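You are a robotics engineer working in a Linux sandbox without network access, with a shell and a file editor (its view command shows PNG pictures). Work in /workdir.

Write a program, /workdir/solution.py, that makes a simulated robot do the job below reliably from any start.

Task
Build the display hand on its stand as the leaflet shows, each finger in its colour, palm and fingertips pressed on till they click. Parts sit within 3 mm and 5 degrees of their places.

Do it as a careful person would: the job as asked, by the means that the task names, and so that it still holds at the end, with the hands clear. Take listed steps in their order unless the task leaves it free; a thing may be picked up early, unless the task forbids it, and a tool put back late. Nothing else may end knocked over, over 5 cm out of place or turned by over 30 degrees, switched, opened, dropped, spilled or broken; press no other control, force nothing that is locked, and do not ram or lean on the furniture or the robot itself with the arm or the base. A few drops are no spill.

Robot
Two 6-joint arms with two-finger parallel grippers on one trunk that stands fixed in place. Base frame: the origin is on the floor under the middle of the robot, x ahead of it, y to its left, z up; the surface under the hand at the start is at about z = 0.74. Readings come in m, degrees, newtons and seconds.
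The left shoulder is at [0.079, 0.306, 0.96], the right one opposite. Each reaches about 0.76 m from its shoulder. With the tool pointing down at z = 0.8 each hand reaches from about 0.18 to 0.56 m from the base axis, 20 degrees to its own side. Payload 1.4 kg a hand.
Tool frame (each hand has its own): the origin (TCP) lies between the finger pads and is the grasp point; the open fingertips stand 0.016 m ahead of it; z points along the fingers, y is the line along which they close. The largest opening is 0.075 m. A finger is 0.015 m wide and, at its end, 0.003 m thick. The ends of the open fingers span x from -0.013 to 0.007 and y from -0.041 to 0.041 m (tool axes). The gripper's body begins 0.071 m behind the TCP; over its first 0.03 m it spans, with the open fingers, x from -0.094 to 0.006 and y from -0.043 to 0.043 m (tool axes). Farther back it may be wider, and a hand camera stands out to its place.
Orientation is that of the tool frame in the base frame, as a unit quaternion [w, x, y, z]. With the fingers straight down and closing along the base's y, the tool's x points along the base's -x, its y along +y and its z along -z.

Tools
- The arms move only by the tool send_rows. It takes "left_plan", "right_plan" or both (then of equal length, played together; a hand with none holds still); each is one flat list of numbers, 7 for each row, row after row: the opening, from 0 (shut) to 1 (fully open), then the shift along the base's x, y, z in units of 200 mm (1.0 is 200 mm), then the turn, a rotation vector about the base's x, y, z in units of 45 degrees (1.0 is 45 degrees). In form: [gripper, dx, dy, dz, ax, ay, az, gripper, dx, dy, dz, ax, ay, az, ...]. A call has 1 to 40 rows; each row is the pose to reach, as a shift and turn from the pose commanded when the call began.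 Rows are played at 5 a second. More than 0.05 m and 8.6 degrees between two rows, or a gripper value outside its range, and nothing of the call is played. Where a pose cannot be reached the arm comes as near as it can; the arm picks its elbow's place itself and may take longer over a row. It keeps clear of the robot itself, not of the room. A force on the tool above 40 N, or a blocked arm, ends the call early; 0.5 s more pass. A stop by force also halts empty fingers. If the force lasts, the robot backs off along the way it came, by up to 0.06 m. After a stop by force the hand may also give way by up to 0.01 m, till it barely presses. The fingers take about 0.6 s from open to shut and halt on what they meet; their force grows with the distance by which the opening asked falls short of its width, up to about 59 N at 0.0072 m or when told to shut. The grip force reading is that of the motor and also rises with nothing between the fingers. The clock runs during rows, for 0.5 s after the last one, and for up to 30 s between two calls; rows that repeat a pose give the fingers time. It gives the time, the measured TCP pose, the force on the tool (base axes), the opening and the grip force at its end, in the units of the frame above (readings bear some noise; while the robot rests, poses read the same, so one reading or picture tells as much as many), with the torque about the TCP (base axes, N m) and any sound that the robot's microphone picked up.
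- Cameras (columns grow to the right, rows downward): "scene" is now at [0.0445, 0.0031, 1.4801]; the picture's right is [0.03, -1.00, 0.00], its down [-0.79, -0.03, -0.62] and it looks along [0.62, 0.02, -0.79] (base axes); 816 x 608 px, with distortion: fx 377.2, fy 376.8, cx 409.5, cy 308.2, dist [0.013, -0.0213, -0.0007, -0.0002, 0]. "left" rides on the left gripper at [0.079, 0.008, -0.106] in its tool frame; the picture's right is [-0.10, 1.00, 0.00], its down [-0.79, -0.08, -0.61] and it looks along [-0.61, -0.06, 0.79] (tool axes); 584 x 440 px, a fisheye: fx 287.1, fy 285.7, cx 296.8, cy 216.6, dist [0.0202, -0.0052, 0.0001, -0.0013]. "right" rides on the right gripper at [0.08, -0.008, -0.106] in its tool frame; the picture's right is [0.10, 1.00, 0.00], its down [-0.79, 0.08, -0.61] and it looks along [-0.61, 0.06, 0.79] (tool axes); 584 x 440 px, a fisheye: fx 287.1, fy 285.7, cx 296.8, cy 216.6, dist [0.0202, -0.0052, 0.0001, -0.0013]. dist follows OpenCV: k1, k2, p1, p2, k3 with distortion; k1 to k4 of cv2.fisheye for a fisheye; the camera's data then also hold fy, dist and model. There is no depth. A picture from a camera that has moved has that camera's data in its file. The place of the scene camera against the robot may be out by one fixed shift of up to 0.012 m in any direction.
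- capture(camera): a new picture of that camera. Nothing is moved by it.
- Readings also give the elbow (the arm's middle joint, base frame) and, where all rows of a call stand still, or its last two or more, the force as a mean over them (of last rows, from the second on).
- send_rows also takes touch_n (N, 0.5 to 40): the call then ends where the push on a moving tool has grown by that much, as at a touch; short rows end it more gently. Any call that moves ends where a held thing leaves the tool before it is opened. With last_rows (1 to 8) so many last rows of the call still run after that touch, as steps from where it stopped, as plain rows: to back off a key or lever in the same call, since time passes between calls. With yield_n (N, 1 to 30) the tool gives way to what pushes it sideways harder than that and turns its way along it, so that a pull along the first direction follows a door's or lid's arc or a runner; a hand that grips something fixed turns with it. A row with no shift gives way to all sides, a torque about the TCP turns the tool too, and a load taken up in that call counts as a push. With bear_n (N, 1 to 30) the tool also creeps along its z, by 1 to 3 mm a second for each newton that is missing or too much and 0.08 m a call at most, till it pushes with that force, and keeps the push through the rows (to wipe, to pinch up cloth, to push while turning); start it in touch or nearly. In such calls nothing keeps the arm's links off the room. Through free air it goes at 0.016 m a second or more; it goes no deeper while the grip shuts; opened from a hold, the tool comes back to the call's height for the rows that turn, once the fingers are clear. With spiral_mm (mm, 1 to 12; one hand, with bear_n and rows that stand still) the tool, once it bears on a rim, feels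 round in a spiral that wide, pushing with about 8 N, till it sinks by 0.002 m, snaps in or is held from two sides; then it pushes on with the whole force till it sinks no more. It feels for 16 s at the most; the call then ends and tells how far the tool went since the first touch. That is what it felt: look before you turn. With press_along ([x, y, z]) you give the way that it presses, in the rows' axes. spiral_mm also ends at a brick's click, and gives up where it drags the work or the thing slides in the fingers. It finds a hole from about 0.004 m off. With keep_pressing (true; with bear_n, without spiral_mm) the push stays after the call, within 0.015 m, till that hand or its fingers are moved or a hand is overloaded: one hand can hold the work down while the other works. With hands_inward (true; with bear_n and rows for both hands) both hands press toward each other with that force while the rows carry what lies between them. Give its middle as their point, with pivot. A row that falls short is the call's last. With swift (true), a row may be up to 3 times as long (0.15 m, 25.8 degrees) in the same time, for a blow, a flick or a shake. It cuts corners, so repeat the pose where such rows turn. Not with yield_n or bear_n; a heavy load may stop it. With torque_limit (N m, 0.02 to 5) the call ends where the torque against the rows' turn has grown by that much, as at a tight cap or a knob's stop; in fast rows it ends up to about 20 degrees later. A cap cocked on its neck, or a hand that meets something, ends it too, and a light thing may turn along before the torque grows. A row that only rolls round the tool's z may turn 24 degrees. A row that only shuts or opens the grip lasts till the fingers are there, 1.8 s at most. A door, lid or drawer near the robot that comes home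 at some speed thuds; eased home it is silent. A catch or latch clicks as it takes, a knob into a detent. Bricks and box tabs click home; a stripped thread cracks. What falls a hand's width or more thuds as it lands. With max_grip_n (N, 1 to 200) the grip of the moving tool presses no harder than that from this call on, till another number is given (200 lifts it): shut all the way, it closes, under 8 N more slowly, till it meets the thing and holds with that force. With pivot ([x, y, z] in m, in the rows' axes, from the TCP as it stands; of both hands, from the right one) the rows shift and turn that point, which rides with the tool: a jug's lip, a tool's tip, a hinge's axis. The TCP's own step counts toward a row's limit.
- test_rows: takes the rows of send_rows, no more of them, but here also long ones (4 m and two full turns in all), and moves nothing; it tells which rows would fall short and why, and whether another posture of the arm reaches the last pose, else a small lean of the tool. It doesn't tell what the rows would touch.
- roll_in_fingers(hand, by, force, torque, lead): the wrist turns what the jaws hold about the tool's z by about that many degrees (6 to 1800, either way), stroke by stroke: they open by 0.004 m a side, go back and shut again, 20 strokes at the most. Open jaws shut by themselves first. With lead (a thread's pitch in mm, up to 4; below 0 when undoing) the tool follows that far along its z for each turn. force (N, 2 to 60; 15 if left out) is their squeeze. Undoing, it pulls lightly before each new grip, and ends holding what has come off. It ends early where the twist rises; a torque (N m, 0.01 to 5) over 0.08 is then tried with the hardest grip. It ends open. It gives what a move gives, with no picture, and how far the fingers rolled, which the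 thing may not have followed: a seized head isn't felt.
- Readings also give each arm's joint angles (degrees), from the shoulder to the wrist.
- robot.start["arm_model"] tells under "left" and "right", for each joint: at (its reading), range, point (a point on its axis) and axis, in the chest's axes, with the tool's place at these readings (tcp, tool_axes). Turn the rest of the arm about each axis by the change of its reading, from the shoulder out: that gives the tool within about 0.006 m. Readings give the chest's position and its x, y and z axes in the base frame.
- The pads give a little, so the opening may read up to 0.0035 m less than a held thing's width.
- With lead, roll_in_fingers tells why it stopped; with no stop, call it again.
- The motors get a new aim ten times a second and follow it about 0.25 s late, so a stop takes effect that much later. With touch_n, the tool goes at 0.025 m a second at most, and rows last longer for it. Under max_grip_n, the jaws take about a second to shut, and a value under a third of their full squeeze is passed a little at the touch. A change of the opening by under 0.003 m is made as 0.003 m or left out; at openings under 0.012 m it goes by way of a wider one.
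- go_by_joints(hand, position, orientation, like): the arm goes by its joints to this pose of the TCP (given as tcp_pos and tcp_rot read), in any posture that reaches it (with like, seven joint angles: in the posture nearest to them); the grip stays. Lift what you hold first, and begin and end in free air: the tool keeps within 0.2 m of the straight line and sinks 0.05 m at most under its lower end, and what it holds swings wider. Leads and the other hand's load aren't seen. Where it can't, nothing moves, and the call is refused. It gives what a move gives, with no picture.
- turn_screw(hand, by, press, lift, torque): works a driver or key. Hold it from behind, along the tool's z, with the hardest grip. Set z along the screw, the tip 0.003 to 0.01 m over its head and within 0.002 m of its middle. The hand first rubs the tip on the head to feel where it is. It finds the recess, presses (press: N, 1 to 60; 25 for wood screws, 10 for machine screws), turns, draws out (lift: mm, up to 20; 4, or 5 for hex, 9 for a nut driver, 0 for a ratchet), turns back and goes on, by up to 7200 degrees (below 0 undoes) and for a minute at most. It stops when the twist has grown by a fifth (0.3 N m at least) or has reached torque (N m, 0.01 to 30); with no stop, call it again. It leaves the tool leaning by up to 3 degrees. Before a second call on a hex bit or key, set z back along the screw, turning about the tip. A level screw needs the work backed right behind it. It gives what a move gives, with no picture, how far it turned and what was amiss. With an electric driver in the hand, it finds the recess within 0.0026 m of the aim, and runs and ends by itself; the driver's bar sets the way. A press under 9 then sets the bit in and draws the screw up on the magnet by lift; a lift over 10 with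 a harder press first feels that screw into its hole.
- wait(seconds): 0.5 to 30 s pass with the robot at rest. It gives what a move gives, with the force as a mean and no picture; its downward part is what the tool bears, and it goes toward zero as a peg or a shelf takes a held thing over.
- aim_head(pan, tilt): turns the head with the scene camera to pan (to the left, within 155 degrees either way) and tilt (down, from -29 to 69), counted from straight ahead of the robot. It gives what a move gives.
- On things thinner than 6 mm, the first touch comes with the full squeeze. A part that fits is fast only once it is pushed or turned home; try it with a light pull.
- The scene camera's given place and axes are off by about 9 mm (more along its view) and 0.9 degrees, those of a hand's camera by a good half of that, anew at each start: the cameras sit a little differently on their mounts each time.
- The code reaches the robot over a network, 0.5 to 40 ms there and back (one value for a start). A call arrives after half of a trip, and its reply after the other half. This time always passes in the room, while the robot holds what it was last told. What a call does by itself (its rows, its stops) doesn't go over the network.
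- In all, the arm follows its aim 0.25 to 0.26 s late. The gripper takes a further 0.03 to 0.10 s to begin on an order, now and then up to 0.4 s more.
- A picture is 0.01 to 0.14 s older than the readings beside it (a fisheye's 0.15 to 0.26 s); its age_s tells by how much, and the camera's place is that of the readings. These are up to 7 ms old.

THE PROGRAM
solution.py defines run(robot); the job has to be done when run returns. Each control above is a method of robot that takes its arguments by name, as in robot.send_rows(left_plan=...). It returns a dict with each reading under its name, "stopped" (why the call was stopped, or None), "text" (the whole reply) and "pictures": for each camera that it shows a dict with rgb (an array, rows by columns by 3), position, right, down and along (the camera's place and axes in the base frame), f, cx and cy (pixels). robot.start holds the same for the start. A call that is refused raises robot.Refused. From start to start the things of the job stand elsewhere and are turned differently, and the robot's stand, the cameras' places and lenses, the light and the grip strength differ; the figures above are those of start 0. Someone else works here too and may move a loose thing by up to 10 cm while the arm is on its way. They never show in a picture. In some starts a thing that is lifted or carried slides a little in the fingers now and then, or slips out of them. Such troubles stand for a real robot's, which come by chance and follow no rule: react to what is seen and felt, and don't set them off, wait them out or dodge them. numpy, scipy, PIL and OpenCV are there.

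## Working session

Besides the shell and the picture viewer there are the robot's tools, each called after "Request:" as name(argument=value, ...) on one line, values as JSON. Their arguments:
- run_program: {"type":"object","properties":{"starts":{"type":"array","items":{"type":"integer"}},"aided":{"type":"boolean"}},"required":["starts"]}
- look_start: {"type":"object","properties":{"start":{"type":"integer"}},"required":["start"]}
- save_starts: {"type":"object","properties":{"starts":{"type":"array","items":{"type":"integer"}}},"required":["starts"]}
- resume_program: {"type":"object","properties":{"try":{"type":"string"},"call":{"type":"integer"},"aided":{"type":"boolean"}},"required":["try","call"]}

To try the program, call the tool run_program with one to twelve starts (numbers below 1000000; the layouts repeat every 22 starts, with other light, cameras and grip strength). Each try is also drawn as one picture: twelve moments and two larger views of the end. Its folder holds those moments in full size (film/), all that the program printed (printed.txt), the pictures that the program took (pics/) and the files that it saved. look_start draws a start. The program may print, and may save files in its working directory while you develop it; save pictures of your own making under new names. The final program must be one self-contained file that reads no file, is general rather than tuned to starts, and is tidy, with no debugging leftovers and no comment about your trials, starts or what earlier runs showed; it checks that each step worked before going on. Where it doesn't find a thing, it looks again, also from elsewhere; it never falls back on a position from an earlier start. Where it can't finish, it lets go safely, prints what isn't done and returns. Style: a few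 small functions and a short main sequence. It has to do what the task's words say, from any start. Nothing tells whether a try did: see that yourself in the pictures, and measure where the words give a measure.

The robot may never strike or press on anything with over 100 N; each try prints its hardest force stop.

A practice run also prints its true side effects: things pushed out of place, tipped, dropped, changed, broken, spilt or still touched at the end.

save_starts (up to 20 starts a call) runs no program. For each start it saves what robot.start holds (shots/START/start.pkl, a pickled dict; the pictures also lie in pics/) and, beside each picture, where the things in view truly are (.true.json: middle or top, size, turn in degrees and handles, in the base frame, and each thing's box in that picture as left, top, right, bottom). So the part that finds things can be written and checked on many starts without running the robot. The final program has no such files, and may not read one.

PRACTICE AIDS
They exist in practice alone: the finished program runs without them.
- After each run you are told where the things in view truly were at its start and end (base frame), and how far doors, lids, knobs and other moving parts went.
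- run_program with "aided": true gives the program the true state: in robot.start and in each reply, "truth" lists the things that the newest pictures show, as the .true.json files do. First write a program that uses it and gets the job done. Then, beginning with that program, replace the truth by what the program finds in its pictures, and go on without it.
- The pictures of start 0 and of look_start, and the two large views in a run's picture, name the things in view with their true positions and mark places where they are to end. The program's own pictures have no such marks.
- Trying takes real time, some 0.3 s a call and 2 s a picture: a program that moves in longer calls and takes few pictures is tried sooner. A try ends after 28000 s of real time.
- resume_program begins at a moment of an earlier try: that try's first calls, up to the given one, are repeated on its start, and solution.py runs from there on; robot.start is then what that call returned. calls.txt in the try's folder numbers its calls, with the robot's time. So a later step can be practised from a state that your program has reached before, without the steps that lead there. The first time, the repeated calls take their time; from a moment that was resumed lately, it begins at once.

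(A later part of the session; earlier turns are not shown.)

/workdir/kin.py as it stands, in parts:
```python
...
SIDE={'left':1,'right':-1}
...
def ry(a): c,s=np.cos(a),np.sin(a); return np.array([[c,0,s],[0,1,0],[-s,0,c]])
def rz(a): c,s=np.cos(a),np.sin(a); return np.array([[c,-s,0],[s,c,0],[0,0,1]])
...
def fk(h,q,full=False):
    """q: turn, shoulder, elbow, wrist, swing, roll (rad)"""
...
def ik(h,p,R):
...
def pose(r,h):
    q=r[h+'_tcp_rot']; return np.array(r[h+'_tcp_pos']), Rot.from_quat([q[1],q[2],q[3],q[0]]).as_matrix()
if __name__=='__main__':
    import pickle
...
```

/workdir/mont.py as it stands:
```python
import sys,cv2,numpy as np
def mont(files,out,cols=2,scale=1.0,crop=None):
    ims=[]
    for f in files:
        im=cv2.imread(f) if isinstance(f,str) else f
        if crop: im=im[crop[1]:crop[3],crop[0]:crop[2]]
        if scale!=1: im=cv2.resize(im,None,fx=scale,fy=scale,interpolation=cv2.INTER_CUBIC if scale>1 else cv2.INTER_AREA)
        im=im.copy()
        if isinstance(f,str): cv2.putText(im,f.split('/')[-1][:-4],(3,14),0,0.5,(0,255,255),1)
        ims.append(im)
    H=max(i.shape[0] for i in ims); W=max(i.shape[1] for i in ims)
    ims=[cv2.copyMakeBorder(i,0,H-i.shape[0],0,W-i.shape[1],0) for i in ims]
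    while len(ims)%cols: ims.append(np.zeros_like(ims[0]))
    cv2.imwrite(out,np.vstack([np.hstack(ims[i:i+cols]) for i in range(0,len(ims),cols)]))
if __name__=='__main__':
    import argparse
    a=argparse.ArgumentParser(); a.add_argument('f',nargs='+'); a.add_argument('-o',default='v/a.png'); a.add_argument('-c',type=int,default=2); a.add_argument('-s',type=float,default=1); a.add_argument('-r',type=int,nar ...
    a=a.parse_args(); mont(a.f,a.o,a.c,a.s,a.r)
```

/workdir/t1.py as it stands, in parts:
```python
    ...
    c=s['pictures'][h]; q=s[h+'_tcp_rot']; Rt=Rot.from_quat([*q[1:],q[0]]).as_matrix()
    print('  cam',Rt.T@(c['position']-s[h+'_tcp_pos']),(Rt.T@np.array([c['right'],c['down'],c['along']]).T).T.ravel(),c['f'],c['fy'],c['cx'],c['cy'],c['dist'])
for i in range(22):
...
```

```bash
cd /workdir; cat > vis.py <<'EOF'
import numpy as np, cv2
from kin import *
def frame(p=(0,0,0),R=np.eye(3)):
    T=np.eye(4);T[:3,:3]=R;T[:3,3]=p;return T
def inv(T): return frame(-T[:3,:3].T@T[:3,3],T[:3,:3].T)
def app(T,X): return np.asarray(X)@T[:3,:3].T+T[:3,3]
def expm(v): return frame(v[:3],cv2.Rodrigues(np.asarray(v[3:],float))[0])
def logm(T): return np.r_[T[:3,3],Rot.from_matrix(T[:3,:3]).as_rotvec()]
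def unit(v): v=np.asarray(v,float); return v/np.linalg.norm(v,axis=-1,keepdims=True)
WOOD=np.array([215.,160,115])
RGB=dict(red=(196,52,29),orange=(206,95,21),yellow=(204,131,20),green=(50,128,32),teal=(35,138,123),blue=(47,121,168),purple=(114,56,143),white=(205,195,195),dark=(50,50,50))
HUE=dict(red=(-12,15),orange=(15,30),yellow=(30,50),green=(75,135),teal=(155,186),blue=(190,220),purple=(255,305))
SAT=dict(red=.72,orange=.76,yellow=.76,green=.5,teal=.5,blue=.45,purple=.42)
class View:
    def __init__(s,pic):
        s.pic=pic; s.fish=pic['model']=='fisheye'; s.k=np.array(pic['dist'],float)
        s.F=np.array([pic['f'],pic['fy']]); s.c=np.array([pic['cx'],pic['cy']])
        U,_,V=np.linalg.svd(np.array([pic['right'],pic['down'],pic['along']]).T)
        s.T0=frame(pic['position'],U@V); s.T=s.T0.copy()
        f=pic['rgb'][::3,::3].reshape(-1,3).astype(np.float32)+1; r,g,b=f.T
        ok=(r>90)&(r>g*1.08)&(g>b*1.02)&(r<g*1.9)&(r<b*3.2)&(r>b*1.3)&(r<254)
        w=np.median(f[ok],0) if ok.sum()>500 else WOOD
        s.img=pic['rgb'].astype(np.float32)*(WOOD/w).astype(np.float32)
        s.hsv=cv2.cvtColor(cv2.GaussianBlur(s.img,(0,0),.7)/255,cv2.COLOR_RGB2HSV)
        s.size=np.array(s.img.shape[1::-1])
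    def pix(s,X):
        X=np.asarray(X,float)
        if s.fish:
            r=np.hypot(X[...,0],X[...,1])+1e-12; t=np.arctan2(r,X[...,2]); t2=np.minimum(t*t,1.8)
            d=t*(1+t2*(s.k[0]+t2*(s.k[1]+t2*(s.k[2]+t2*s.k[3]))))
            return X[...,:2]*(d/r)[...,None]*s.F+s.c
        x,y=X[...,0]/X[...,2],X[...,1]/X[...,2]; r2=x*x+y*y; k=s.k; q=np.minimum(r2,2.2); g=1+q*(k[0]+q*(k[1]+q*k[4]))
        return np.stack([x*g+2*k[2]*x*y+k[3]*(r2+2*x*x),y*g+k[2]*(r2+2*y*y)+2*k[3]*x*y],-1)*s.F+s.c
    def project(s,X): return s.pix(app(inv(s.T),X))
    def rays(s,uv):
        uv=np.asarray(uv,float); m=(uv-s.c)/s.F
        def mk(m):
            if not s.fish: return unit(np.concatenate([m,np.ones_like(m[...,:1])],-1))
            t=np.linalg.norm(m,axis=-1,keepdims=True)+1e-12; return np.concatenate([m/t*np.sin(t),np.cos(t)],-1)
        for _ in range(6): m=m+(uv-s.pix(mk(m)))/s.F
        return mk(m)
    def onplane(s,uv,z):
        d=s.rays(uv)@s.T[:3,:3].T; return s.T[:3,3]+d*((z-s.T[2,3])/d[...,2])[...,None]
    def mask(s,col):
        H,S,V=cv2.split(s.hsv)
        if col=='dark': return (V<.42)&(S<.42)
        if col=='white': return (V>.5)&(S<.24)
        lo,hi=HUE[col]; return ((H-lo)%360<hi-lo)&(S>SAT[col])&(V>.2)
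    def blobs(s,col,amin=12):
        m=cv2.morphologyEx(s.mask(col).astype(np.uint8),cv2.MORPH_OPEN,np.ones((2,2),np.uint8),anchor=(0,0)) if 0 else s.mask(col).astype(np.uint8)
        out=[]
        for c in cv2.findContours(m,cv2.RETR_EXTERNAL,cv2.CHAIN_APPROX_NONE)[0]:
            M=cv2.moments(c)
            if M['m00']>=amin: out.append((np.array([M['m10'],M['m01']])/M['m00'],M['m00']+len(c)/2,c[:,0]))
        return out
    def contrast(s,col):
        w=-WOOD if col=='dark' else RGB[col]-WOOD*(np.dot(RGB[col],WOOD)/np.dot(WOOD,WOOD))
        return unit(w).astype(np.float32)
def lathe(prof,n=40):
    a=np.arange(n)*2*np.pi/n
    return np.vstack([np.c_[r*np.cos(a),r*np.sin(a),np.full(n,z)] for r,z in prof])/1000
def prism(poly,w): return np.array([(x,y,z) for x,z in poly for y in(-w/2,w/2)])/1000
def outline(v,P,step=2.5):
    """P convex vertices in camera frame -> points, pixels, outward normals"""
    d=unit(P.mean(0)); e1=unit(np.cross([0,1,0.01],d)); e2=np.cross(d,e1); z=P@d
    if z.min()<.005 or d[2]<.2: return None
    m=np.c_[P@e1,P@e2]/z[:,None]*v.F[0]
    i=cv2.convexHull(m.astype(np.float32),returnPoints=False)[:,0]; j=np.roll(i,-1)
    L=np.linalg.norm(m[j]-m[i],axis=1)+1e-9; cum=np.r_[0,np.cumsum(L)]
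    n=int(np.clip(cum[-1]/step,16,260)); t=(np.arange(n)+.5)*cum[-1]/n; k=np.searchsorted(cum,t)-1
    E=P[j[k]]-P[i[k]]; X=P[i[k]]+E*((t-cum[k])/L[k])[:,None]
    uv=v.pix(X); tan=unit(v.pix(X+unit(E)*1e-4)-uv)
    return X,uv,np.c_[tan[:,1],-tan[:,0]]
def edges(v,uv,n,col,reach):
    t=np.arange(-reach-2,reach+2.01,.5); g=(uv[:,None]+n[:,None]*t[:,None]).astype(np.float32)
    p=cv2.remap(v.img,g[...,0],g[...,1],cv2.INTER_CUBIC,borderMode=cv2.BORDER_REPLICATE)@v.contrast(col)
    d=cv2.filter2D(p,-1,np.array([[1,2,2,0,-2,-2,-1]],np.float32)/5)[:,3:-3]; t=t[3:-3]
    k=np.argmax((d*(1-.4*(t/(reach+.5))**2))[:,1:-1],1)+1; r=np.arange(len(k))
    a,b,c=d[r,k-1],d[r,k],d[r,k+1]; den=a-2*b+c
    off=t[k]+.5*np.clip(.5*(a-c)/np.minimum(den,-1e-6),-1,1)
    return off,np.where((den<0)&(b>=np.maximum(a,c)-.3),b,0)
def jac(v,X,n):
    """d(n.uv)/dX in the camera frame"""
    uv=v.pix(X); return np.stack([((v.pix(X+e*1e-5)-uv)*n).sum(1) for e in np.eye(3)],1)/1e-5
EOF
cat > models.py <<'EOF'
from vis import *
def seg(d,h,c=1.5): return [lathe([(d/2-c,0),(d/2,c),(d/2,h-c),(d/2-c,h)])]
COL={.034:'orange',.031:'red',.018:'red',.036:'yellow',.022:'yellow',.032:'green',.019:'green',.025:'purple',.015:'purple',.021:'blue',.024:'teal',.014:'dark',.074:'dark',.138:'white'}
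def from_truth(t):
    n=t['name'];h=t['size'][2];c=np.array(t['centre']);col=COL[h]
    T=frame([c[0],c[1],.74],rz(np.radians(t['yaw'])))
    if 'segment' in n: return dict(name=n[0]+col,col=col,T=T,P=seg(t['size'][0]*1000,h*1000),mid=[0,0,h/2])
    if n=='hand stand': return dict(name='stand',col=col,T=T,P=[prism([(-75,0),(75,0),(75,12),(-75,12)],100)],mid=[0,0,.01])
    if n=='wrist ring': return dict(name='ring',col=col,T=T,P=seg(38,14,3),mid=[0,0,.007])
    if n=='cuff': return dict(name='cuff',col=col,T=T,P=[lathe([(27,0),(27,12),(24,21),(21,24)])],mid=[0,0,.012])
EOF
cat > t3.py <<'EOF'
import pickle,sys
from models import *
from mont import mont
np.set_printoptions(precision=2,suppress=True,linewidth=190)
def coarse(v,B):
    pairs=[]
    for b in B:
        if b['col'] in HUE:
            X=app(inv(v.T),app(b['T'],b['mid'])); d=unit(X)
            for c,a,_ in v.blobs(b['col'],25):
                r=v.rays(c)
                if r@d>np.cos(np.radians(11)): pairs.append((b['name'],d,r))
    best=None
    for i,p in enumerate(pairs):
        for q in pairs[:i]:
            if p[0]==q[0]: continue
            R=Rot.align_vectors([p[2],q[2]],[p[1],q[1]])[0]
            if R.magnitude()>.2: continue
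            inl=[x for x in pairs if R.apply(x[1])@x[2]>np.cos(.03)]
            if best is None or len(inl)>len(best): best=inl
    if best is None or len(best)<3: return 0
    R=Rot.align_vectors([x[2] for x in best],[x[1] for x in best])[0].as_matrix()
    v.T=v.T@frame(R=R.T); return len(best)
def hand_mask(v):
    m=np.zeros(v.img.shape[:2],np.uint8)
    cv2.fillPoly(m,[np.array([(85,330),(205,165),(240,165),(235,310),(350,310),(350,170),(390,170),(500,330),(500,440),(85,440)])],1)
    yy,xx=np.mgrid[:440,:584]; m[np.hypot(xx-v.c[0],yy-v.c[1])>295]=1; m[:5]=1;m[:,:5]=1;m[:,-5:]=1
    return m
def measure(v,B,reach,hm):
    out=[]
    for b in B:
        for P in b['P']:
            o=outline(v,app(inv(v.T)@b['T'],P))
            if o is None: continue
            X,uv,n=o; iu=np.round(uv).astype(int); ok=(iu>=0).all(1)&(iu<v.size).all(1)
            ok[ok]&=hm[iu[ok,1],iu[ok,0]]==0
            if ok.sum()<8: continue
            X,uv,n=X[ok],uv[ok],n[ok]; off,st=edges(v,uv,n,b['col'],reach); ok=st>(15 if b['col']=='dark' else 6)
            if ok.sum()>=8: out.append((b,X[ok],uv[ok],n[ok],off[ok]))
    return out
def refine(v,B,hm,reaches=(8,6,4,3,2,2)):
    for reach in reaches:
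        M=measure(v,B,reach,hm)
        if len(M)<3: return None
        X,uv,n,off=[np.concatenate([m[k] for m in M]) for k in(1,2,3,4)]
        g=jac(v,X,n); J=np.c_[g,np.cross(X,g)]; x=np.zeros(6)
        for s in (reach/2,reach/4,reach/4):
            w=1/(1+((off-J@x)/s)**2)**2; H=J.T@(J*w[:,None])+np.diag([1e3]*3+[1e2]*3); x=np.linalg.solve(H,J.T@(w*off))
        v.T=v.T@inv(expm(x))
    return M,np.sqrt(np.average((off-J@x)**2,weights=w)),w.mean(),H
def draw(v,M,s=2):
    im=cv2.resize(v.pic['rgb'][...,::-1],None,fx=s,fy=s,interpolation=cv2.INTER_CUBIC)
    for b,X,uv,n,off in M:
        for u in uv: cv2.circle(im,tuple(np.round((u+.5)*s-.5).astype(int)),0,(0,255,255),-1)
    return im
if __name__=='__main__':
  for st in (0,13,19):
    D=pickle.load(open(f'runs/005_start{st}/log.pkl','rb')); B=[b for b in map(from_truth,D['truth']) if b]
    res=[];ims=[]
    for k,e in enumerate(D['log']):
        if e['cam']=='scene': continue
        v=View(e['pic']); nc=coarse(v,B); hm=hand_mask(v)
        r=refine(v,B,hm) if nc else None
        if r is None: continue
        res.append(dict(k=k,h=e['cam'],T=v.T,T0=v.T0,H=r[3],read=e['read'],cmd=e['cmd'],rms=r[1],w=r[2],n=len(r[0])))
        d=logm(inv(v.T0)@v.T)
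        if st==0 and k%3==0: print(k,e['cam'],nc,len(r[0]),'%.2f %.2f'%r[1:3],d[:3]*1000,np.degrees(d[3:]))
        if k in(5,40): ims.append(draw(v,r[0]))
    pickle.dump(res,open(f'v/poses{st}.pkl','wb')); print(st,len(res))
    if st==0: mont(ims,'v/a.png',1)
EOF
time python3 t3.py
```

```text
9 left 5 4 0.25 0.50 [ 2.92 -8.05  2.73] [-1.82  0.9  -4.44]
15 left 9 11 0.26 0.48 [ 0.87 -6.58  0.8 ] [-1.46  1.27 -4.32]
18 left 4 4 0.25 0.52 [-0.13 -9.83 -4.33] [-2.66  1.32 -5.09]
24 left 4 5 0.25 0.54 [ -4.45 -18.63  -4.54] [-2.45  1.88 -4.67]
30 left 6 9 0.24 0.50 [-4.45 -0.89 -1.98] [-2.22  3.36 -2.43]
33 left 7 12 0.26 0.47 [-0.74 -2.54 -1.75] [-2.1   2.14 -3.58]
36 left 4 3 0.21 0.61 [-3.4  -3.54 -5.55] [-1.3   2.19 -4.53]
42 right 5 6 0.23 0.57 [-3.61  2.72 -1.94] [0.06 2.18 1.54]
45 right 7 9 0.25 0.54 [-4.84 -4.98 -6.98] [-3.19  1.85 -0.34]
48 right 7 8 0.24 0.50 [ 2.43 -7.73 -3.89] [-3.03 -1.07 -1.8 ]
51 right 4 3 0.15 0.78 [ 6.74 -0.96  4.05] [-2.02 -0.79 -0.21]
57 right 8 10 0.25 0.56 [-3.21 -0.48 -7.61] [3.22 0.73 1.18]
60 right 4 5 0.23 0.54 [-0.08 -0.48 -3.09] [-2.59  0.4  -1.86]
63 right 8 9 0.26 0.50 [-2.88 -8.76 -5.77] [-2.53  2.23  1.06]
66 right 4 4 0.22 0.61 [-6.35  3.15  0.18] [0.24 3.54 2.21]
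69 right 7 6 0.24 0.58 [-0.41 -8.5  -3.82] [-3.36  1.26 -1.29]
72 right 7 9 0.24 0.53 [ -3.71 -10.48  -6.88] [0.65 2.42 1.33]
0 50
13 71
19 70/workdir/t3.py:17: UserWarning: Optimal rotation is not uniquely or poorly defined for the given sets of vectors.
  R=Rot.align_vectors([p[2],q[2]],[p[1],q[1]])[0]

real	0m15.367s
user	0m15.100s
sys	0m0.940s
```

View /workdir/v/a.png

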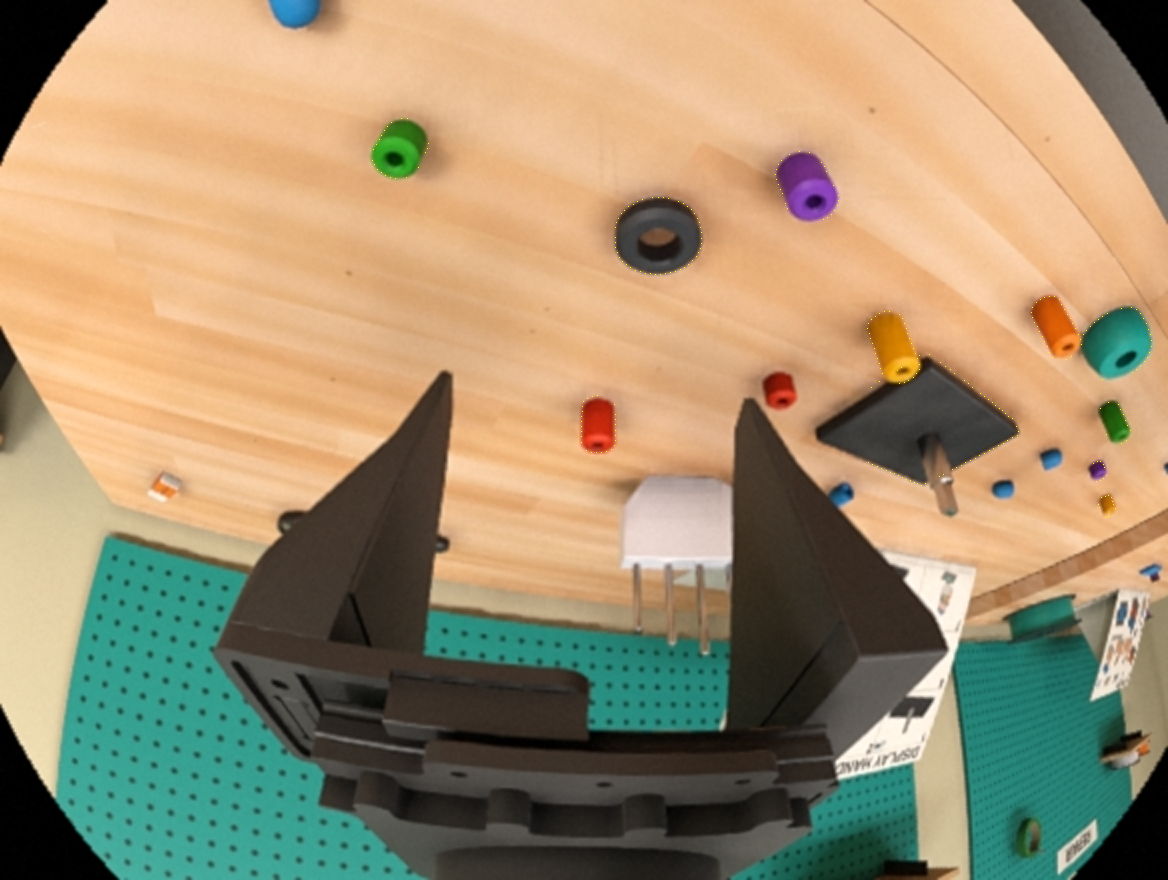

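```bash
cd /workdir; python3 - <<'EOF'
import re
s=open('vis.py').read()
s=s.replace("def outline(v,P,step=2.5):","def outline(v,P,step=2.5,idx=False):").replace("    return X,uv,np.c_[tan[:,1],-tan[:,0]]","    if idx: return X,uv,np.c_[tan[:,1],-tan[:,0]],i[k],j[k],(t-cum[k])/L[k]\n    return X,uv,np.c_[tan[:,1],-tan[:,0]]")
open('vis.py','w').write(s)
EOF
cat > ba.py <<'EOF'
import pickle,sys,warnings
from vis import *
from models import COL
from t3 import hand_mask
from mont import mont
import scipy.sparse as sp, scipy.sparse.linalg as spl
np.set_printoptions(precision=2,suppress=True,linewidth=190)
SH=dict(ch=1.5,dl=21.,ds=19.,pt=12.,pc=1.,pl=75.,pw=50.,rr=19.,rc=3.,c0=27.,c1=27.,c2=24.5,c3=21.,cz1=10.,cz2=20.,
  t1=12.,t2=17.,tr2=7.3,tr3=3.5,tr=9.,tc=1.,th=21.,
  px0=-68.,px1=51.,pxa=-22.,pxb=22.,pz1=27.,pz2=25.,pzt=38.,pxs=-46.,pzh=65.,pxt=50.,pw2=25.,pch=1.,pxt0=-68.)
def shape(t,S):
    n=t['name'];h=t['size'][2]*1000
    if 'segment' in n:
        r=S['dl' if n[0]=='l' else 'ds']/2;c=S['ch']; return [lathe([(r-c,0),(r,c),(r,h-c),(r-c,h)])]
    if n=='hand stand':
        c=S['pc'];return [np.array([(x*(S['pl']-k),y*(S['pw']-k),z) for x in(-1,1) for y in(-1,1) for k,z in((0,0),(0,S['pt']-c),(c,S['pt']))])/1000]
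    if n=='wrist ring': r=S['rr'];c=S['rc'];return [lathe([(r-c,0),(r,c),(r,14-c),(r-c,14)])]
    if n=='cuff': return [lathe([(S['c0'],0),(S['c1'],S['cz1']),(S['c2'],S['cz2']),(S['c3'],24)])]
    if n=='fingertip':
        r=S['tr'];P=lathe([(r-S['tc'],0),(r,S['tc']),(r,S['t1']),(S['tr2'],S['t2']),(S['tr3'],S['th'])])-[0,0,.0105]
        return [P@ry(np.pi/2).T*[t.get('sg',1),1,1]+[0,0,r/1000]]
    if n=='palm':
        a=[(S['pxa'],0),(S['pxb'],0),(S['px1'],S['pz2']),(S['pxt'],S['pzh']),(S['pxs'],S['pzh']),(S['pxs'],S['pzt'])]
        b=[(S['pxa'],0),(S['pxb'],0),(S['pxs']+10,S['pzt']),(S['pxt0'],S['pzt']),(S['px0'],S['pz1'])]
        return [prism(a,S['pw2'])+[.0085,0,0],prism(b,S['pw2'])+[.0085,0,0]]
def objT(o): return frame([o[0],o[1],.74],rz(o[2]))
def samples(v,t,o,S,hm,reach):
    A=inv(v.T)@objT(o); Ps=shape(t,S); O=[outline(v,app(A,P),idx=True) for P in Ps]; out=[]
    for k,q in enumerate(O):
        if q is None: continue
        X,uv,n,i,j,f=q; iu=np.round(uv).astype(int); ok=(iu>=0).all(1)&(iu<v.size).all(1); ok[ok]&=hm[iu[ok,1],iu[ok,0]]==0
        for k2,q2 in enumerate(O):
            if k2!=k and q2 is not None: c=q2[1].astype(np.float32); ok&=np.array([cv2.pointPolygonTest(c,tuple(map(float,u+m*1.)),False)<0 for u,m in zip(uv,n)])
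        if ok.sum()<8: continue
        col=COL[t['size'][2]]; off,st=edges(v,uv,n,col,reach); ok&=st>(15 if col=='dark' else 5)
        if ok.sum()>=8: out.append((k,X[ok],uv[ok],n[ok],off[ok],i[ok],j[ok],f[ok]))
    return out
def run(sets,S,iters,free_lens=False,show=None):
    keys=list(S); cols=list(RGB); bias=np.zeros(len(cols)*len(sets)*2); lens=np.zeros(5*2*len(sets))
    for it,reach in enumerate(iters):
        nS=len(keys); base=nS+len(bias)+len(lens); N=base; rowsJ=[];R=[];prior={}
        dS={}
        for si,D in enumerate(sets):
            D['o0']=N; N+=3*len(D['things']); D['v0']=N; N+=6*len(D['views'])
        I=[];Jc=[];V=[];r0=0;tags=[]
        for si,D in enumerate(sets):
            for oi,t in enumerate(D['things']):
                P0=shape(t,S); dd=[]
                for ki,k in enumerate(keys):
                    P1=shape(t,{**S,k:S[k]+.1}); d=[(a-b)/.1 for a,b in zip(P1,P0)]
                    if any(np.abs(x).max()>0 for x in d): dd.append((ki,d))
                for vi,v in enumerate(D['views']):
                    A=inv(v.T)@objT(D['obj'][oi]); cam=2*si+(v.h=='right')
                    if np.linalg.norm(A[:3,3])>.5: continue
                    for k,X,uv,n,off,i,j,f in samples(v,t,D['obj'][oi],S,v.hm,reach):
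                        g=jac(v,X,n); go=g@A[:3,:3]; gw=g@v.T[:3,:3].T; bi=cam*len(cols)+cols.index(COL[t['size'][2]])
                        blocks=[(D['v0']+6*vi+c,x) for c,x in enumerate(np.c_[g,np.cross(X,g)].T)]
                        Xo=app(inv(A),X)
                        blocks+=[(D['o0']+3*oi,gw[:,0]),(D['o0']+3*oi+1,gw[:,1]),(D['o0']+3*oi+2,np.cross(Xo,go)[:,2]*(t['name'] in('palm','hand stand','fingertip'))),(nS+bi,np.ones(len(X)))]
                        blocks+=[(ki,((d[k][i]*(1-f[:,None])+d[k][j]*f[:,None])*go).sum(1)) for ki,d in dd]
                        if free_lens:
                            m=(uv-v.c); l0=nS+len(bias)+5*cam
                            blocks+=[(l0,n[:,0]*m[:,0]/v.F[0]),(l0+1,n[:,1]*m[:,1]/v.F[1]),(l0+2,n[:,0]),(l0+3,n[:,1]),(l0+4,(n*m).sum(1)*((m/v.F)**2).sum(1))]
                        for c,x in blocks: I.append(np.arange(r0,r0+len(X)));Jc.append(np.full(len(X),c));V.append(x)
                        R.append(off-bias[bi]); r0+=len(X); tags+=[t['name']]*len(X)
        J=sp.csr_matrix((np.concatenate(V),(np.concatenate(I),np.concatenate(Jc))),shape=(r0,N)); R=np.concatenate(R)
        pw=np.r_[np.full(nS,1/2.**2),np.full(len(bias),1/.1**2),np.tile([1,1,1,1,1e4],2*len(sets)),np.zeros(N-base)]; pr=np.zeros(N); pr[nS:nS+len(bias)]=-bias
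        for D in sets:
            for oi,t in enumerate(D['things']):
                a=D['o0']+3*oi; pw[a:a+3]=[1/.0003**2,1/.0003**2,1/.005**2]; pr[a:a+3]=np.r_[t['centre'][:2],np.radians(t['yaw'])]-D['obj'][oi]
            pw[D['v0']:D['v0']+6*len(D['views'])]=np.tile([1e4]*3+[1e3]*3,len(D['views']))
        x=np.zeros(N)
        for s in (reach/2,reach/3,reach/3):
            e=R-J@x; w=1/(1+(e/s)**2)**2/.6**2; x=spl.spsolve((J.T@sp.diags(w)@J+sp.diags(pw)).tocsc(),J.T@(w*R)+pw*pr)
        e=R-J@x; tags=np.array(tags)
        print(it,reach,{k[:6]:round(float(np.median(np.abs(e[tags==k]))*1.48),2) for k in sorted(set(tags))})
        H=(J.T@sp.diags(w)@J).tocsr()
        for ki,k in enumerate(keys): S[k]+=x[ki]
        bias+=x[nS:nS+len(bias)]; dl=x[nS+len(bias):base]; lens+=dl
        for si,D in enumerate(sets):
            D['obj']+=x[D['o0']:D['v0']].reshape(-1,3)
            for vi,v in enumerate(D['views']):
                a=D['v0']+6*vi; v.T=v.T@inv(expm(x[a:a+6])); v.H=H[a:a+6,a:a+6].toarray(); l=dl[5*(2*si+(v.h=='right')):][:5]; v.F=v.F+l[:2]; v.c=v.c+l[2:4]; v.k[0]+=l[4]
    print({k:round(float(x),2) for k,x in S.items()}); print(cols);print(bias.reshape(-1,len(cols))); print(lens.reshape(-1,5)*[1,1,1,1,100])
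def overlay(v,D,S,s=2):
    im=cv2.resize(v.pic['rgb'][...,::-1],None,fx=s,fy=s,interpolation=cv2.INTER_CUBIC)
    for t,o in zip(D['things'],D['obj']):
        for P in shape(t,S):
            q=outline(v,app(inv(v.T)@objT(o),P))
            if q is not None:
                for u in q[1]: cv2.circle(im,tuple(map(int,np.round((u+.5)*s-.5))),0,(0,255,255),-1)
    return im
def load(st,run='005'):
    L=pickle.load(open(f'runs/{run}_start{st}/log.pkl','rb')); V=[]
    for r in pickle.load(open(f'v/poses{st}.pkl','rb')):
        if r['n']<5: continue
        v=View(L['log'][r['k']]['pic']); del v.hsv; v.T=r['T']; v.h=r['h']; v.hm=hand_mask(v); v.r=r; V.append(v)
    return dict(things=L['truth'],obj=np.array([[*t['centre'][:2],np.radians(t['yaw'])] for t in L['truth']]),views=V,st=st)
if __name__=='__main__':
    sets=[load(s) for s in (0,13,19)]; S=dict(SH)
    def near(D,name):
        o=[o for t,o in zip(D['things'],D['obj']) if t['name']==name][0]
        def cost(v):
            X=app(inv(v.T),[o[0],o[1],.76]); u=np.round(v.pix(X)).astype(int)
            return np.linalg.norm(X)+(9 if not(0<u[0]<584 and 0<u[1]<440) or v.hm[u[1],u[0]] else 0)
        v=min(D['views'],key=cost); u=np.round(v.project([o[0],o[1],.76])*3).astype(int); im=cv2.copyMakeBorder(overlay(v,D,S,3),200,200,200,200,0); return im[u[1]:u[1]+400,u[0]:u[0]+400]
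    mont([near(D,n) for n in('palm','fingertip') for D in sets],'v/a.png',3)
EOF
time python3 ba.py
```

```text
real	0m2.791s
user	0m1.911s
sys	0m1.116s
```

View /workdir/v/a.png

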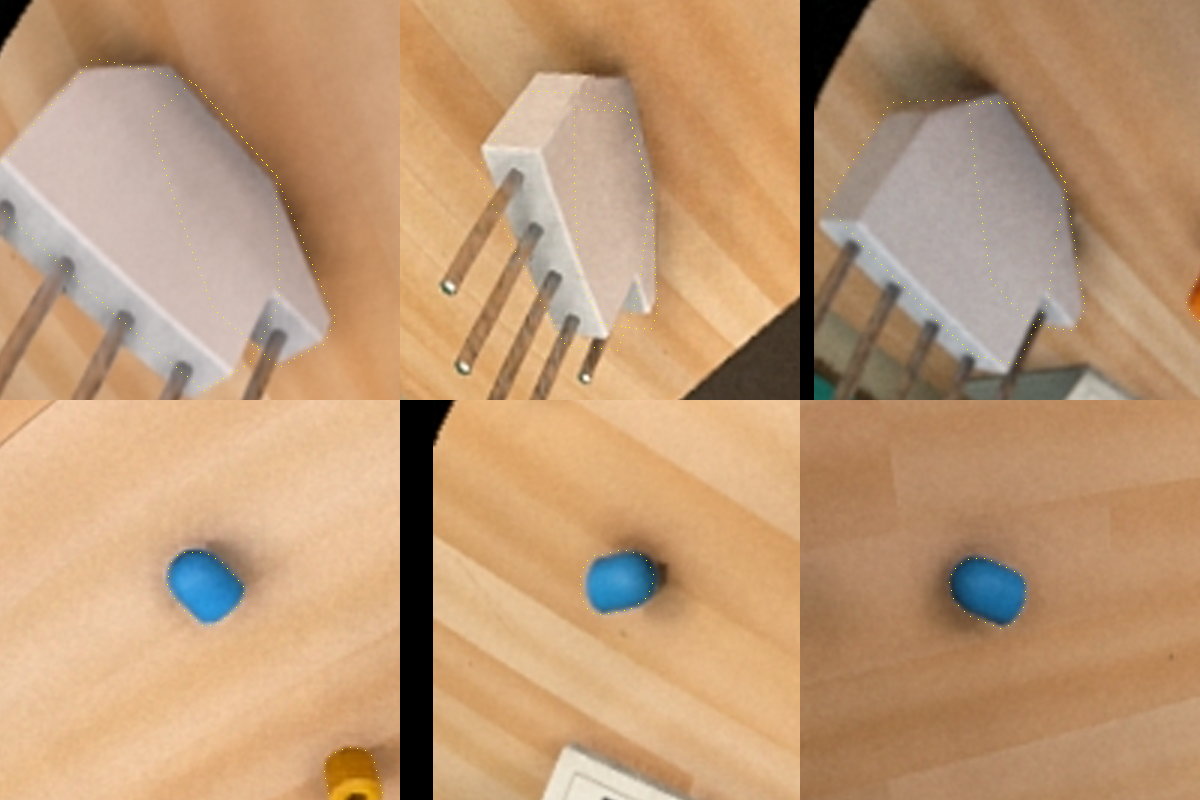

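```bash
cd /workdir; cat > t4.py <<'EOF'
from ba import *
sets=[load(s) for s in (0,13,19)]; S=dict(SH)
run(sets,S,[4,3,2.5,2,2],free_lens=len(sys.argv)>1)
pickle.dump((S,[dict(st=D['st'],obj=D['obj'],things=D['things'],views=[dict(v.r,T=v.T,H=v.H) for v in D['views']]) for D in sets]),open('v/ba%d.pkl'%len(sys.argv),'wb'))
EOF
time python3 t4.py & time python3 t4.py 1 > v/o.txt; wait; cat v/o.txt | tail -16
```

```text
0 4 {'cuff': 0.32, 'finger': 0.39, 'hand s': 0.24, 'long f': 0.3, 'palm': 0.45, 'short ': 0.3, 'wrist ': 0.23}
1 3 {'cuff': 0.3, 'finger': 0.33, 'hand s': 0.22, 'long f': 0.26, 'palm': 0.25, 'short ': 0.26, 'wrist ': 0.21}
2 2.5 {'cuff': 0.29, 'finger': 0.34, 'hand s': 0.21, 'long f': 0.25, 'palm': 0.22, 'short ': 0.25, 'wrist ': 0.17}
3 2 {'cuff': 0.29, 'finger': 0.35, 'hand s': 0.2, 'long f': 0.23, 'palm': 0.21, 'short ': 0.24, 'wrist ': 0.15}
4 2 {'cuff': 0.29, 'finger': 0.35, 'hand s': 0.2, 'long f': 0.23, 'palm': 0.21, 'short ': 0.24, 'wrist ': 0.15}
{'ch': 2.19, 'dl': 20.15, 'ds': 18.55, 'pt': 11.28, 'pc': -1.75, 'pl': 73.33, 'pw': 48.44, 'rr': 19.18, 'rc': 2.95, 'c0': 25.46, 'c1': 26.74, 'c2': 22.81, 'c3': 20.51, 'cz1': 8.54, 'cz2': 22.51, 't1': 11.78, 't2': 16.45, 'tr2': 6.93, 'tr3': 3.57, 'tr': 8.24, 'tc': 0.8, 'th': 19.84, 'px0': -67.81, 'px1': 50.36, 'pxa': -23.93, 'pxb': 30.78, 'pz1': 25.82, 'pz2': 26.55, 'pzt': 34.66, 'pxs': -42.46, 'pzh': 68.75, 'pxt': 50.76, 'pw2': 23.77, 'pch': 1.0, 'pxt0': -67.45}
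['red', 'orange', 'yellow', 'green', 'teal', 'blue', 'purple', 'white', 'dark']
[[ 0.    0.    0.05 -0.26 -0.08 -0.21 -0.17  0.    0.  ]
 [-0.06  0.03 -0.   -0.28 -0.37 -0.29 -0.11 -0.02 -0.43]
 [-0.03  0.04  0.04 -0.28 -0.06 -0.25 -0.3  -0.02 -0.45]
 [ 0.11  0.07  0.03 -0.2  -0.2  -0.25 -0.25 -0.14 -0.27]
 [ 0.05  0.04  0.07 -0.25 -0.39 -0.15 -0.46 -0.14 -0.29]
 [-0.04 -0.07 -0.14 -0.43 -0.36 -0.   -0.22  0.01 -0.51]]
[[0. 0. 0. 0. 0.]
 [0. 0. 0. 0. 0.]
 [0. 0. 0. 0. 0.]
 [0. 0. 0. 0. 0.]
 [0. 0. 0. 0. 0.]
 [0. 0. 0. 0. 0.]]
3 2 {'cuff': 0.28, 'finger': 0.34, 'hand s': 0.19, 'long f': 0.23, 'palm': 0.21, 'short ': 0.24, 'wrist ': 0.16}
4 2 {'cuff': 0.29, 'finger': 0.36, 'hand s': 0.2, 'long f': 0.23, 'palm': 0.2, 'short ': 0.24, 'wrist ': 0.16}
{'ch': 2.13, 'dl': 20.16, 'ds': 18.53, 'pt': 11.33, 'pc': -1.68, 'pl': 73.36, 'pw': 48.49, 'rr': 19.17, 'rc': 2.92, 'c0': 25.48, 'c1': 26.71, 'c2': 22.81, 'c3': 20.6, 'cz1': 8.55, 'cz2': 22.53, 't1': 11.87, 't2': 16.51, 'tr2': 6.87, 'tr3': 3.55, 'tr': 8.26, 'tc': 0.82, 'th': 19.87, 'px0': -67.81, 'px1': 50.39, 'pxa': -23.89, 'pxb': 30.85, 'pz1': 25.88, 'pz2': 26.66, 'pzt': 34.82, 'pxs': -42.52, 'pzh': 69.01, 'pxt': 50.7, 'pw2': 23.67, 'pch': 1.0, 'pxt0': -67.42}
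['red', 'orange', 'yellow', 'green', 'teal', 'blue', 'purple', 'white', 'dark']
[[ 0.    0.    0.05 -0.23 -0.09 -0.2  -0.17  0.    0.  ]
 [-0.07  0.02  0.01 -0.29 -0.36 -0.25 -0.11 -0.04 -0.42]
 [-0.03  0.03  0.05 -0.29 -0.08 -0.26 -0.31 -0.02 -0.45]
 [ 0.12  0.07  0.04 -0.19 -0.16 -0.26 -0.24 -0.12 -0.25]
 [ 0.05  0.04  0.08 -0.26 -0.38 -0.16 -0.45 -0.12 -0.29]
 [-0.05 -0.08 -0.13 -0.43 -0.38  0.   -0.24  0.01 -0.5 ]]
[[ 0.89 -2.38  0.48  0.1   0.5 ]
 [-0.7  -1.51  1.19 -0.36  0.04]
 [-0.63 -1.31  0.75 -0.73 -0.13]
 [-1.04 -2.41 -0.09  0.06  0.07]
 [-0.24 -0.88 -0.62  0.63  0.03]
 [-1.05 -1.95 -1.85 -0.77  0.09]]
real	0m9.046s
user	0m7.938s
sys	0m1.033s

real	0m9.439s
user	0m16.307s
sys	0m2.021s
```

```bash
cd /workdir; python3 - <<'EOF'
s=open('vis.py').read()
s=s.replace("        s.size=","        s.lin=255*(s.img/255)**np.float32(GAM[0])\n        s.size=").replace("class View:","GAM=[2.2]\nclass View:")
s=s.replace("w=-WOOD if col=='dark' else RGB[col]-WOOD*(np.dot(RGB[col],WOOD)/np.dot(WOOD,WOOD))","a,b=np.array(RGB[col],float)**GAM[0],unit(WOOD**GAM[0]); w=-b if col=='dark' else a-b*(a@b)")
s=s.replace("cv2.remap(v.img,","cv2.remap(v.lin,")
open('vis.py','w').write(s)
s=open('ba.py').read()
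s=s.replace("np.full(len(bias),1/.1**2)","np.full(len(bias),1/.5**2)").replace("del v.hsv;","del v.hsv,v.img;").replace("; print(lens.reshape(-1,5)*[1,1,1,1,100])","").replace("        print(it,reach,","        if it==len(iters)-1: print(it,reach,")
open('ba.py','w').write(s)
EOF
cat > t4.py <<'EOF'
from ba import *
GAM[0]=float(sys.argv[1])
sets=[load(s) for s in (0,13,19)]; S=dict(SH)
run(sets,S,[4,3,2.5,2,2])
pickle.dump((S,[dict(st=D['st'],obj=D['obj'],things=D['things'],views=[dict(v.r,T=v.T,H=v.H) for v in D['views']]) for D in sets]),open('v/ba%s.pkl'%sys.argv[1],'wb'))
EOF
python3 t4.py 1 & python3 t4.py 2.2 > v/o.txt; wait; cat v/o.txt
```

```text
Traceback (most recent call last):
  File "/workdir/t4.py", line 3, in <module>
    sets=[load(s) for s in (0,13,19)]; S=dict(SH)
          ~~~~^^^
  File "/workdir/ba.py", line 97, in load
    v=View(L['log'][r['k']]['pic']); del v.hsv,v.img; v.T=r['T']; v.h=r['h']; v.hm=hand_mask(v); v.r=r; V.append(v)
                                                                                   ~~~~~~~~~^^^
  File "/workdir/t3.py", line 25, in hand_mask
    m=np.zeros(v.img.shape[:2],np.uint8)
               ^^^^^
AttributeError: 'View' object has no attribute 'img'
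Traceback (most recent call last):
  File "/workdir/t4.py", line 3, in <module>
    sets=[load(s) for s in (0,13,19)]; S=dict(SH)
          ~~~~^^^
  File "/workdir/ba.py", line 97, in load
    v=View(L['log'][r['k']]['pic']); del v.hsv,v.img; v.T=r['T']; v.h=r['h']; v.hm=hand_mask(v); v.r=r; V.append(v)
                                                                                   ~~~~~~~~~^^^
  File "/workdir/t3.py", line 25, in hand_mask
    m=np.zeros(v.img.shape[:2],np.uint8)
               ^^^^^
AttributeError: 'View' object has no attribute 'img'
```

```bash
cd /workdir; sed -i 's/m=np.zeros(v.img.shape/m=np.zeros(v.lin.shape/' t3.py; python3 t4.py 1 & python3 t4.py 2.2 > v/o.txt; wait; cat v/o.txt
```

```text
4 2 {'cuff': 0.19, 'finger': 0.36, 'hand s': 0.2, 'long f': 0.2, 'palm': 0.22, 'short ': 0.21, 'wrist ': 0.21}
{'ch': 2.03, 'dl': 20.81, 'ds': 19.23, 'pt': 11.72, 'pc': -1.71, 'pl': 73.63, 'pw': 48.76, 'rr': 19.47, 'rc': 2.78, 'c0': 26.61, 'c1': 27.79, 'c2': 23.52, 'c3': 22.74, 'cz1': 9.41, 'cz2': 23.24, 't1': 12.89, 't2': 17.7, 'tr2': 7.31, 'tr3': 3.62, 'tr': 8.92, 'tc': 0.6, 'th': 21.1, 'px0': -68.07, 'px1': 50.6, 'pxa': -24.17, 'pxb': 30.82, 'pz1': 25.92, 'pz2': 26.5, 'pzt': 34.96, 'pxs': -42.75, 'pzh': 69.01, 'pxt': 50.99, 'pw2': 24.33, 'pch': 1.0, 'pxt0': -67.68}
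['red', 'orange', 'yellow', 'green', 'teal', 'blue', 'purple', 'white', 'dark']
[[ 0.    0.   -0.2  -0.54 -1.02 -0.89 -0.5   0.    0.  ]
 [-0.37 -0.28 -0.36 -0.61 -1.16 -0.93 -0.31 -0.2  -0.71]
 [-0.31 -0.25 -0.29 -0.55 -1.02 -0.89 -0.57 -0.24 -0.71]
 [-0.15 -0.17 -0.24 -0.5  -1.12 -0.86 -0.69 -0.38 -0.55]
 [-0.23 -0.2  -0.25 -0.55 -1.18 -0.73 -0.85 -0.34 -0.59]
 [-0.41 -0.37 -0.46 -0.72 -1.15  0.   -0.44 -0.2  -0.85]]
4 2 {'cuff': 0.26, 'finger': 0.65, 'hand s': 0.19, 'long f': 0.22, 'palm': 0.22, 'short ': 0.24, 'wrist ': 0.16}
{'ch': 2.17, 'dl': 20.62, 'ds': 18.97, 'pt': 12.2, 'pc': -1.81, 'pl': 73.58, 'pw': 48.67, 'rr': 19.58, 'rc': 2.61, 'c0': 26.57, 'c1': 26.57, 'c2': 22.14, 'c3': 20.89, 'cz1': 11.35, 'cz2': 23.63, 't1': 9.58, 't2': 16.01, 'tr2': 7.23, 'tr3': 2.85, 'tr': 9.52, 'tc': -0.0, 'th': 19.99, 'px0': -68.44, 'px1': 50.76, 'pxa': -23.79, 'pxb': 30.67, 'pz1': 26.24, 'pz2': 26.72, 'pzt': 35.85, 'pxs': -42.99, 'pzh': 69.58, 'pxt': 51.34, 'pw2': 24.41, 'pch': 1.0, 'pxt0': -67.62}
['red', 'orange', 'yellow', 'green', 'teal', 'blue', 'purple', 'white', 'dark']
[[ 0.    0.    0.55  1.08  0.91 -0.48 -0.41  0.    0.  ]
 [ 0.6   0.43  0.45  0.93  1.   -0.28  0.28 -0.56 -0.53]
 [ 0.58  0.41  0.52  0.99  0.85 -0.26  1.21 -0.63 -0.51]
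 [ 0.63  0.46  0.44  1.04  1.05 -0.38  1.33 -0.63 -0.43]
 [ 0.62  0.48  0.34  1.11  1.18 -0.44  1.26 -0.64 -0.38]
 [ 0.57  0.44  0.46  0.96  0.94 -0.18  1.06 -0.59 -0.53]]
```

```bash
cd /workdir; python3 t4.py 1.4; cat > t5.py <<'EOF'
import pickle,sys
from vis import *
from scipy.optimize import least_squares
np.set_printoptions(precision=2,suppress=True,linewidth=200)
S,sets=pickle.load(open('v/ba1.4.pkl','rb'))
def torque(h,q):
    p,R,P,A=fk(h,q,True)
    com=[(1.47,(P[1]+P[2])/2,1),(.98,(P[2]+P[3])/2,2),(.47,(P[3]+P[4])/2,3),(.40,P[4],4),(.75,P[4]+R@[0,0,.07],5),(.1,p+R@[.079,0,-.106],5)]
    return np.array([sum(np.cross(c-P[j],[0,0,-9.81*m])@A[j] for m,c,k in com if k>=j) for j in range(6)])
for D in sets:
  for h in SIDE:
    V=[v for v in D['views'] if v['h']==h]
    G=[inv(frame(*pose(v['read'],h)))@v['T0'] for v in V]; M0=G[0]@expm(np.mean([logm(inv(G[0])@g) for g in G],0))
    for v in V: t=v['T0']@inv(M0); v['q']=ik(h,t[:3,3],t[:3,:3]); v['tau']=torque(h,v['q'])
    def res(x,mode,raw=False):
        out=[]
        for v in V:
            q=v['q']+x[6:12]
            if mode>=1: q=q+x[12:18]*v['tau']
            if mode>=2: q=q+x[18:24]*np.tanh(v['tau']/.05)
            e=logm(inv(frame(*fk(h,q))@M0@expm(x[:6]))@v['T'])
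            out.append(e if raw else np.linalg.cholesky(np.linalg.inv(np.linalg.inv(v['H'])+np.diag([.0007**2]*3+[.003**2]*3))).T@e)
        return np.array(out) if raw else np.r_[np.concatenate(out),x[:3]/.01,x[3:6]/.02,x[6:]/.05]
    for mode in (0,1,2):
        x=least_squares(res,np.zeros(24),args=(mode,),loss='soft_l1').x; e=res(x,mode,True); md=np.median(np.abs(e),0)*1.48
        print(D['st'],h[0],len(V),'res',md[:3]*1000,np.degrees(md[3:]),'mount',x[:3]*1000,np.degrees(x[3:6]),'off',np.degrees(x[6:12]),*(['flex',np.degrees(x[13:18])] if mode else []),*(['play',np.degrees(x[19:24])] if mode>1 else []))
EOF
python3 t5.py
```

```text
4 2 {'cuff': 0.32, 'finger': 0.48, 'hand s': 0.19, 'long f': 0.21, 'palm': 0.22, 'short ': 0.23, 'wrist ': 0.19}
{'ch': 2.08, 'dl': 20.58, 'ds': 18.93, 'pt': 11.86, 'pc': -1.72, 'pl': 73.61, 'pw': 48.76, 'rr': 19.54, 'rc': 2.69, 'c0': 26.53, 'c1': 26.85, 'c2': 22.63, 'c3': 22.47, 'cz1': 10.58, 'cz2': 23.78, 't1': 11.51, 't2': 17.52, 'tr2': 7.11, 'tr3': 2.73, 'tr': 9.17, 'tc': 0.02, 'th': 21.05, 'px0': -68.15, 'px1': 50.7, 'pxa': -23.83, 'pxb': 30.87, 'pz1': 26.01, 'pz2': 26.73, 'pzt': 35.21, 'pxs': -42.67, 'pzh': 69.14, 'pxt': 51.04, 'pw2': 24.09, 'pch': 1.0, 'pxt0': -67.4}
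['red', 'orange', 'yellow', 'green', 'teal', 'blue', 'purple', 'white', 'dark']
[[ 0.    0.    0.17  0.27 -0.32 -0.74 -0.56  0.    0.  ]
 [ 0.04  0.06  0.09  0.03 -0.15 -0.67  0.27 -0.28 -0.68]
 [ 0.05  0.07  0.13  0.14  0.08 -0.3   0.   -0.37 -0.65]
 [ 0.14  0.1   0.11  0.2   0.27 -0.47  0.44 -0.38 -0.5 ]
 [ 0.1   0.09  0.05  0.09 -0.74 -0.58 -0.53 -0.39 -0.56]
 [ 0.04  0.01  0.   -0.03 -0.05  0.    0.37 -0.28 -0.75]]
0 l 11 res [5.63 8.66 1.64] [0.93 0.53 0.56] mount [ 1.8   0.05 -0.89] [-0.93  0.36 -0.2 ] off [ 1.41 -0.65  0.94 -0.65  1.73 -2.61]
0 l 11 res [5.83 7.5  2.07] [1.   0.57 0.62] mount [ 1.36 -0.61 -0.01] [-0.91  0.28 -0.21] off [ 1.6  -0.32  2.29 -0.47  1.71 -2.41] flex [-0.06 -0.32  0.79  0.    0.39]
0 l 11 res [5.62 6.71 2.13] [1.02 0.49 0.56] mount [ 1.05 -0.49  0.25] [-0.94  0.28 -0.19] off [ 1.68 -0.11  1.35 -0.37  1.72 -2.26] flex [-0.07 -0.41  1.18  0.41  0.06] play [-0.1   1.35 -0.14 -0.03  0.51]
0 r 29 res [1.47 3.03 1.76] [0.21 0.3  0.22] mount [-1.65  0.26 -5.38] [ 0.29  0.07 -0.12] off [-1.05 -1.17  2.01 -2.65 -3.04 -1.24]
0 r 29 res [1.24 1.3  1.14] [0.28 0.29 0.22] mount [-1.24 -2.38 -3.22] [ 0.17  0.12 -0.1 ] off [-1.12 -2.36  2.96 -1.87 -2.98 -1.3 ] flex [ 0.13 -0.29  0.85  1.44 -1.1 ]
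0 r 29 res [1.31 1.42 0.86] [0.28 0.28 0.23] mount [-1.44 -2.34 -3.41] [ 0.22  0.09 -0.11] off [-1.09 -1.25  1.47 -1.93 -3.02 -1.29] flex [ 0.14 -0.28  0.4   0.52 -0.03] play [-1.25  1.47  0.28  0.11 -0.26]
13 l 34 res [1.04 0.81 0.92] [0.2  0.25 0.18] mount [ 2.89 -5.79 -1.06] [0.08 0.22 0.09] off [ 0.64  0.59 -0.13  0.01  0.98  0.15]
13 l 34 res [0.93 1.   0.67] [0.22 0.21 0.16] mount [ 2.72 -7.14 -0.13] [0.04 0.21 0.09] off [ 0.65  0.51 -1.13  0.29  0.96  0.16] flex [-0.    0.13  0.43  0.57  4.34]
13 l 34 res [0.91 1.04 0.67] [0.21 0.24 0.16] mount [ 2.73 -7.15 -0.13] [0.03 0.21 0.09] off [ 0.65  0.26 -0.51  0.29  0.95  0.16] flex [-0.    0.11  0.32  0.17 -0.02] play [ 0.26 -0.51  0.05  0.05  0.4 ]
13 r 29 res [1.99 2.03 1.29] [0.51 0.33 0.26] mount [ 2.69  1.91 -1.  ] [-0.19  0.   -0.23] off [ 0.4   0.48 -0.28  0.45  1.09 -0.68]
13 r 29 res [1.97 1.87 1.07] [0.32 0.2  0.15] mount [ 2.91  1.82 -0.78] [ 0.05  0.13 -0.14] off [ 0.35  0.22 -2.01  0.31  1.26 -0.69] flex [ 0.02  0.31  0.19 -3.06 -0.26]
13 r 29 res [1.83 1.89 1.13] [0.36 0.2  0.16] mount [ 2.91  1.9  -0.85] [ 0.06  0.12 -0.15] off [ 0.34  0.11 -0.96  0.25  1.23 -0.69] flex [ 0.02  0.29  0.05 -3.02 -0.01] play [ 0.11 -0.96  0.11 -0.01 -0.03]
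19 l 29 res [1.98 1.45 1.52] [0.42 0.25 0.18] mount [  4.99   0.28 -11.54] [-0.15 -0.26 -0.08] off [ 0.35  0.41  0.04 -0.16  0.7   1.57]
19 l 29 res [1.58 0.93 1.14] [0.22 0.22 0.24] mount [ 5.44 -1.31 -9.84] [-0.06 -0.18 -0.04] off [ 0.31  0.4  -2.34  0.27  0.76  1.54] flex [-0.01  0.36  0.43  0.25 -0.86]
19 l 29 res [1.64 0.97 1.11] [0.21 0.2  0.2 ] mount [ 5.45 -1.29 -9.86] [-0.05 -0.19 -0.05] off [ 0.3   0.2  -1.21  0.26  0.75  1.54] flex [-0.01  0.37  0.37 -0.43 -0.01] play [ 0.2  -1.21  0.02  0.1  -0.2 ]
19 r 25 res [3.5  2.82 2.57] [0.27 0.45 0.3 ] mount [ 0.86 -8.41 11.87] [-0.22  0.35 -0.03] off [-0.97  2.29 -2.82  4.13  0.05 -1.42]
19 r 25 res [3.7  1.55 2.09] [0.2  0.3  0.34] mount [ 1.65 -7.86 10.96] [-0.07  0.43 -0.02] off [-1.17  2.97 -4.07  3.84  0.04 -1.53] flex [-0.09  0.24  0.06 -2.69  1.67]
19 r 25 res [3.58 1.57 2.11] [0.18 0.22 0.28] mount [ 1.74 -7.94 10.98] [-0.09  0.44 -0.02] off [-1.17  1.5  -2.06  3.9   0.06 -1.55] flex [-0.09  0.24 -0.15 -2.6  -0.01] play [ 1.5  -2.06  0.09 -0.02  0.36]
```

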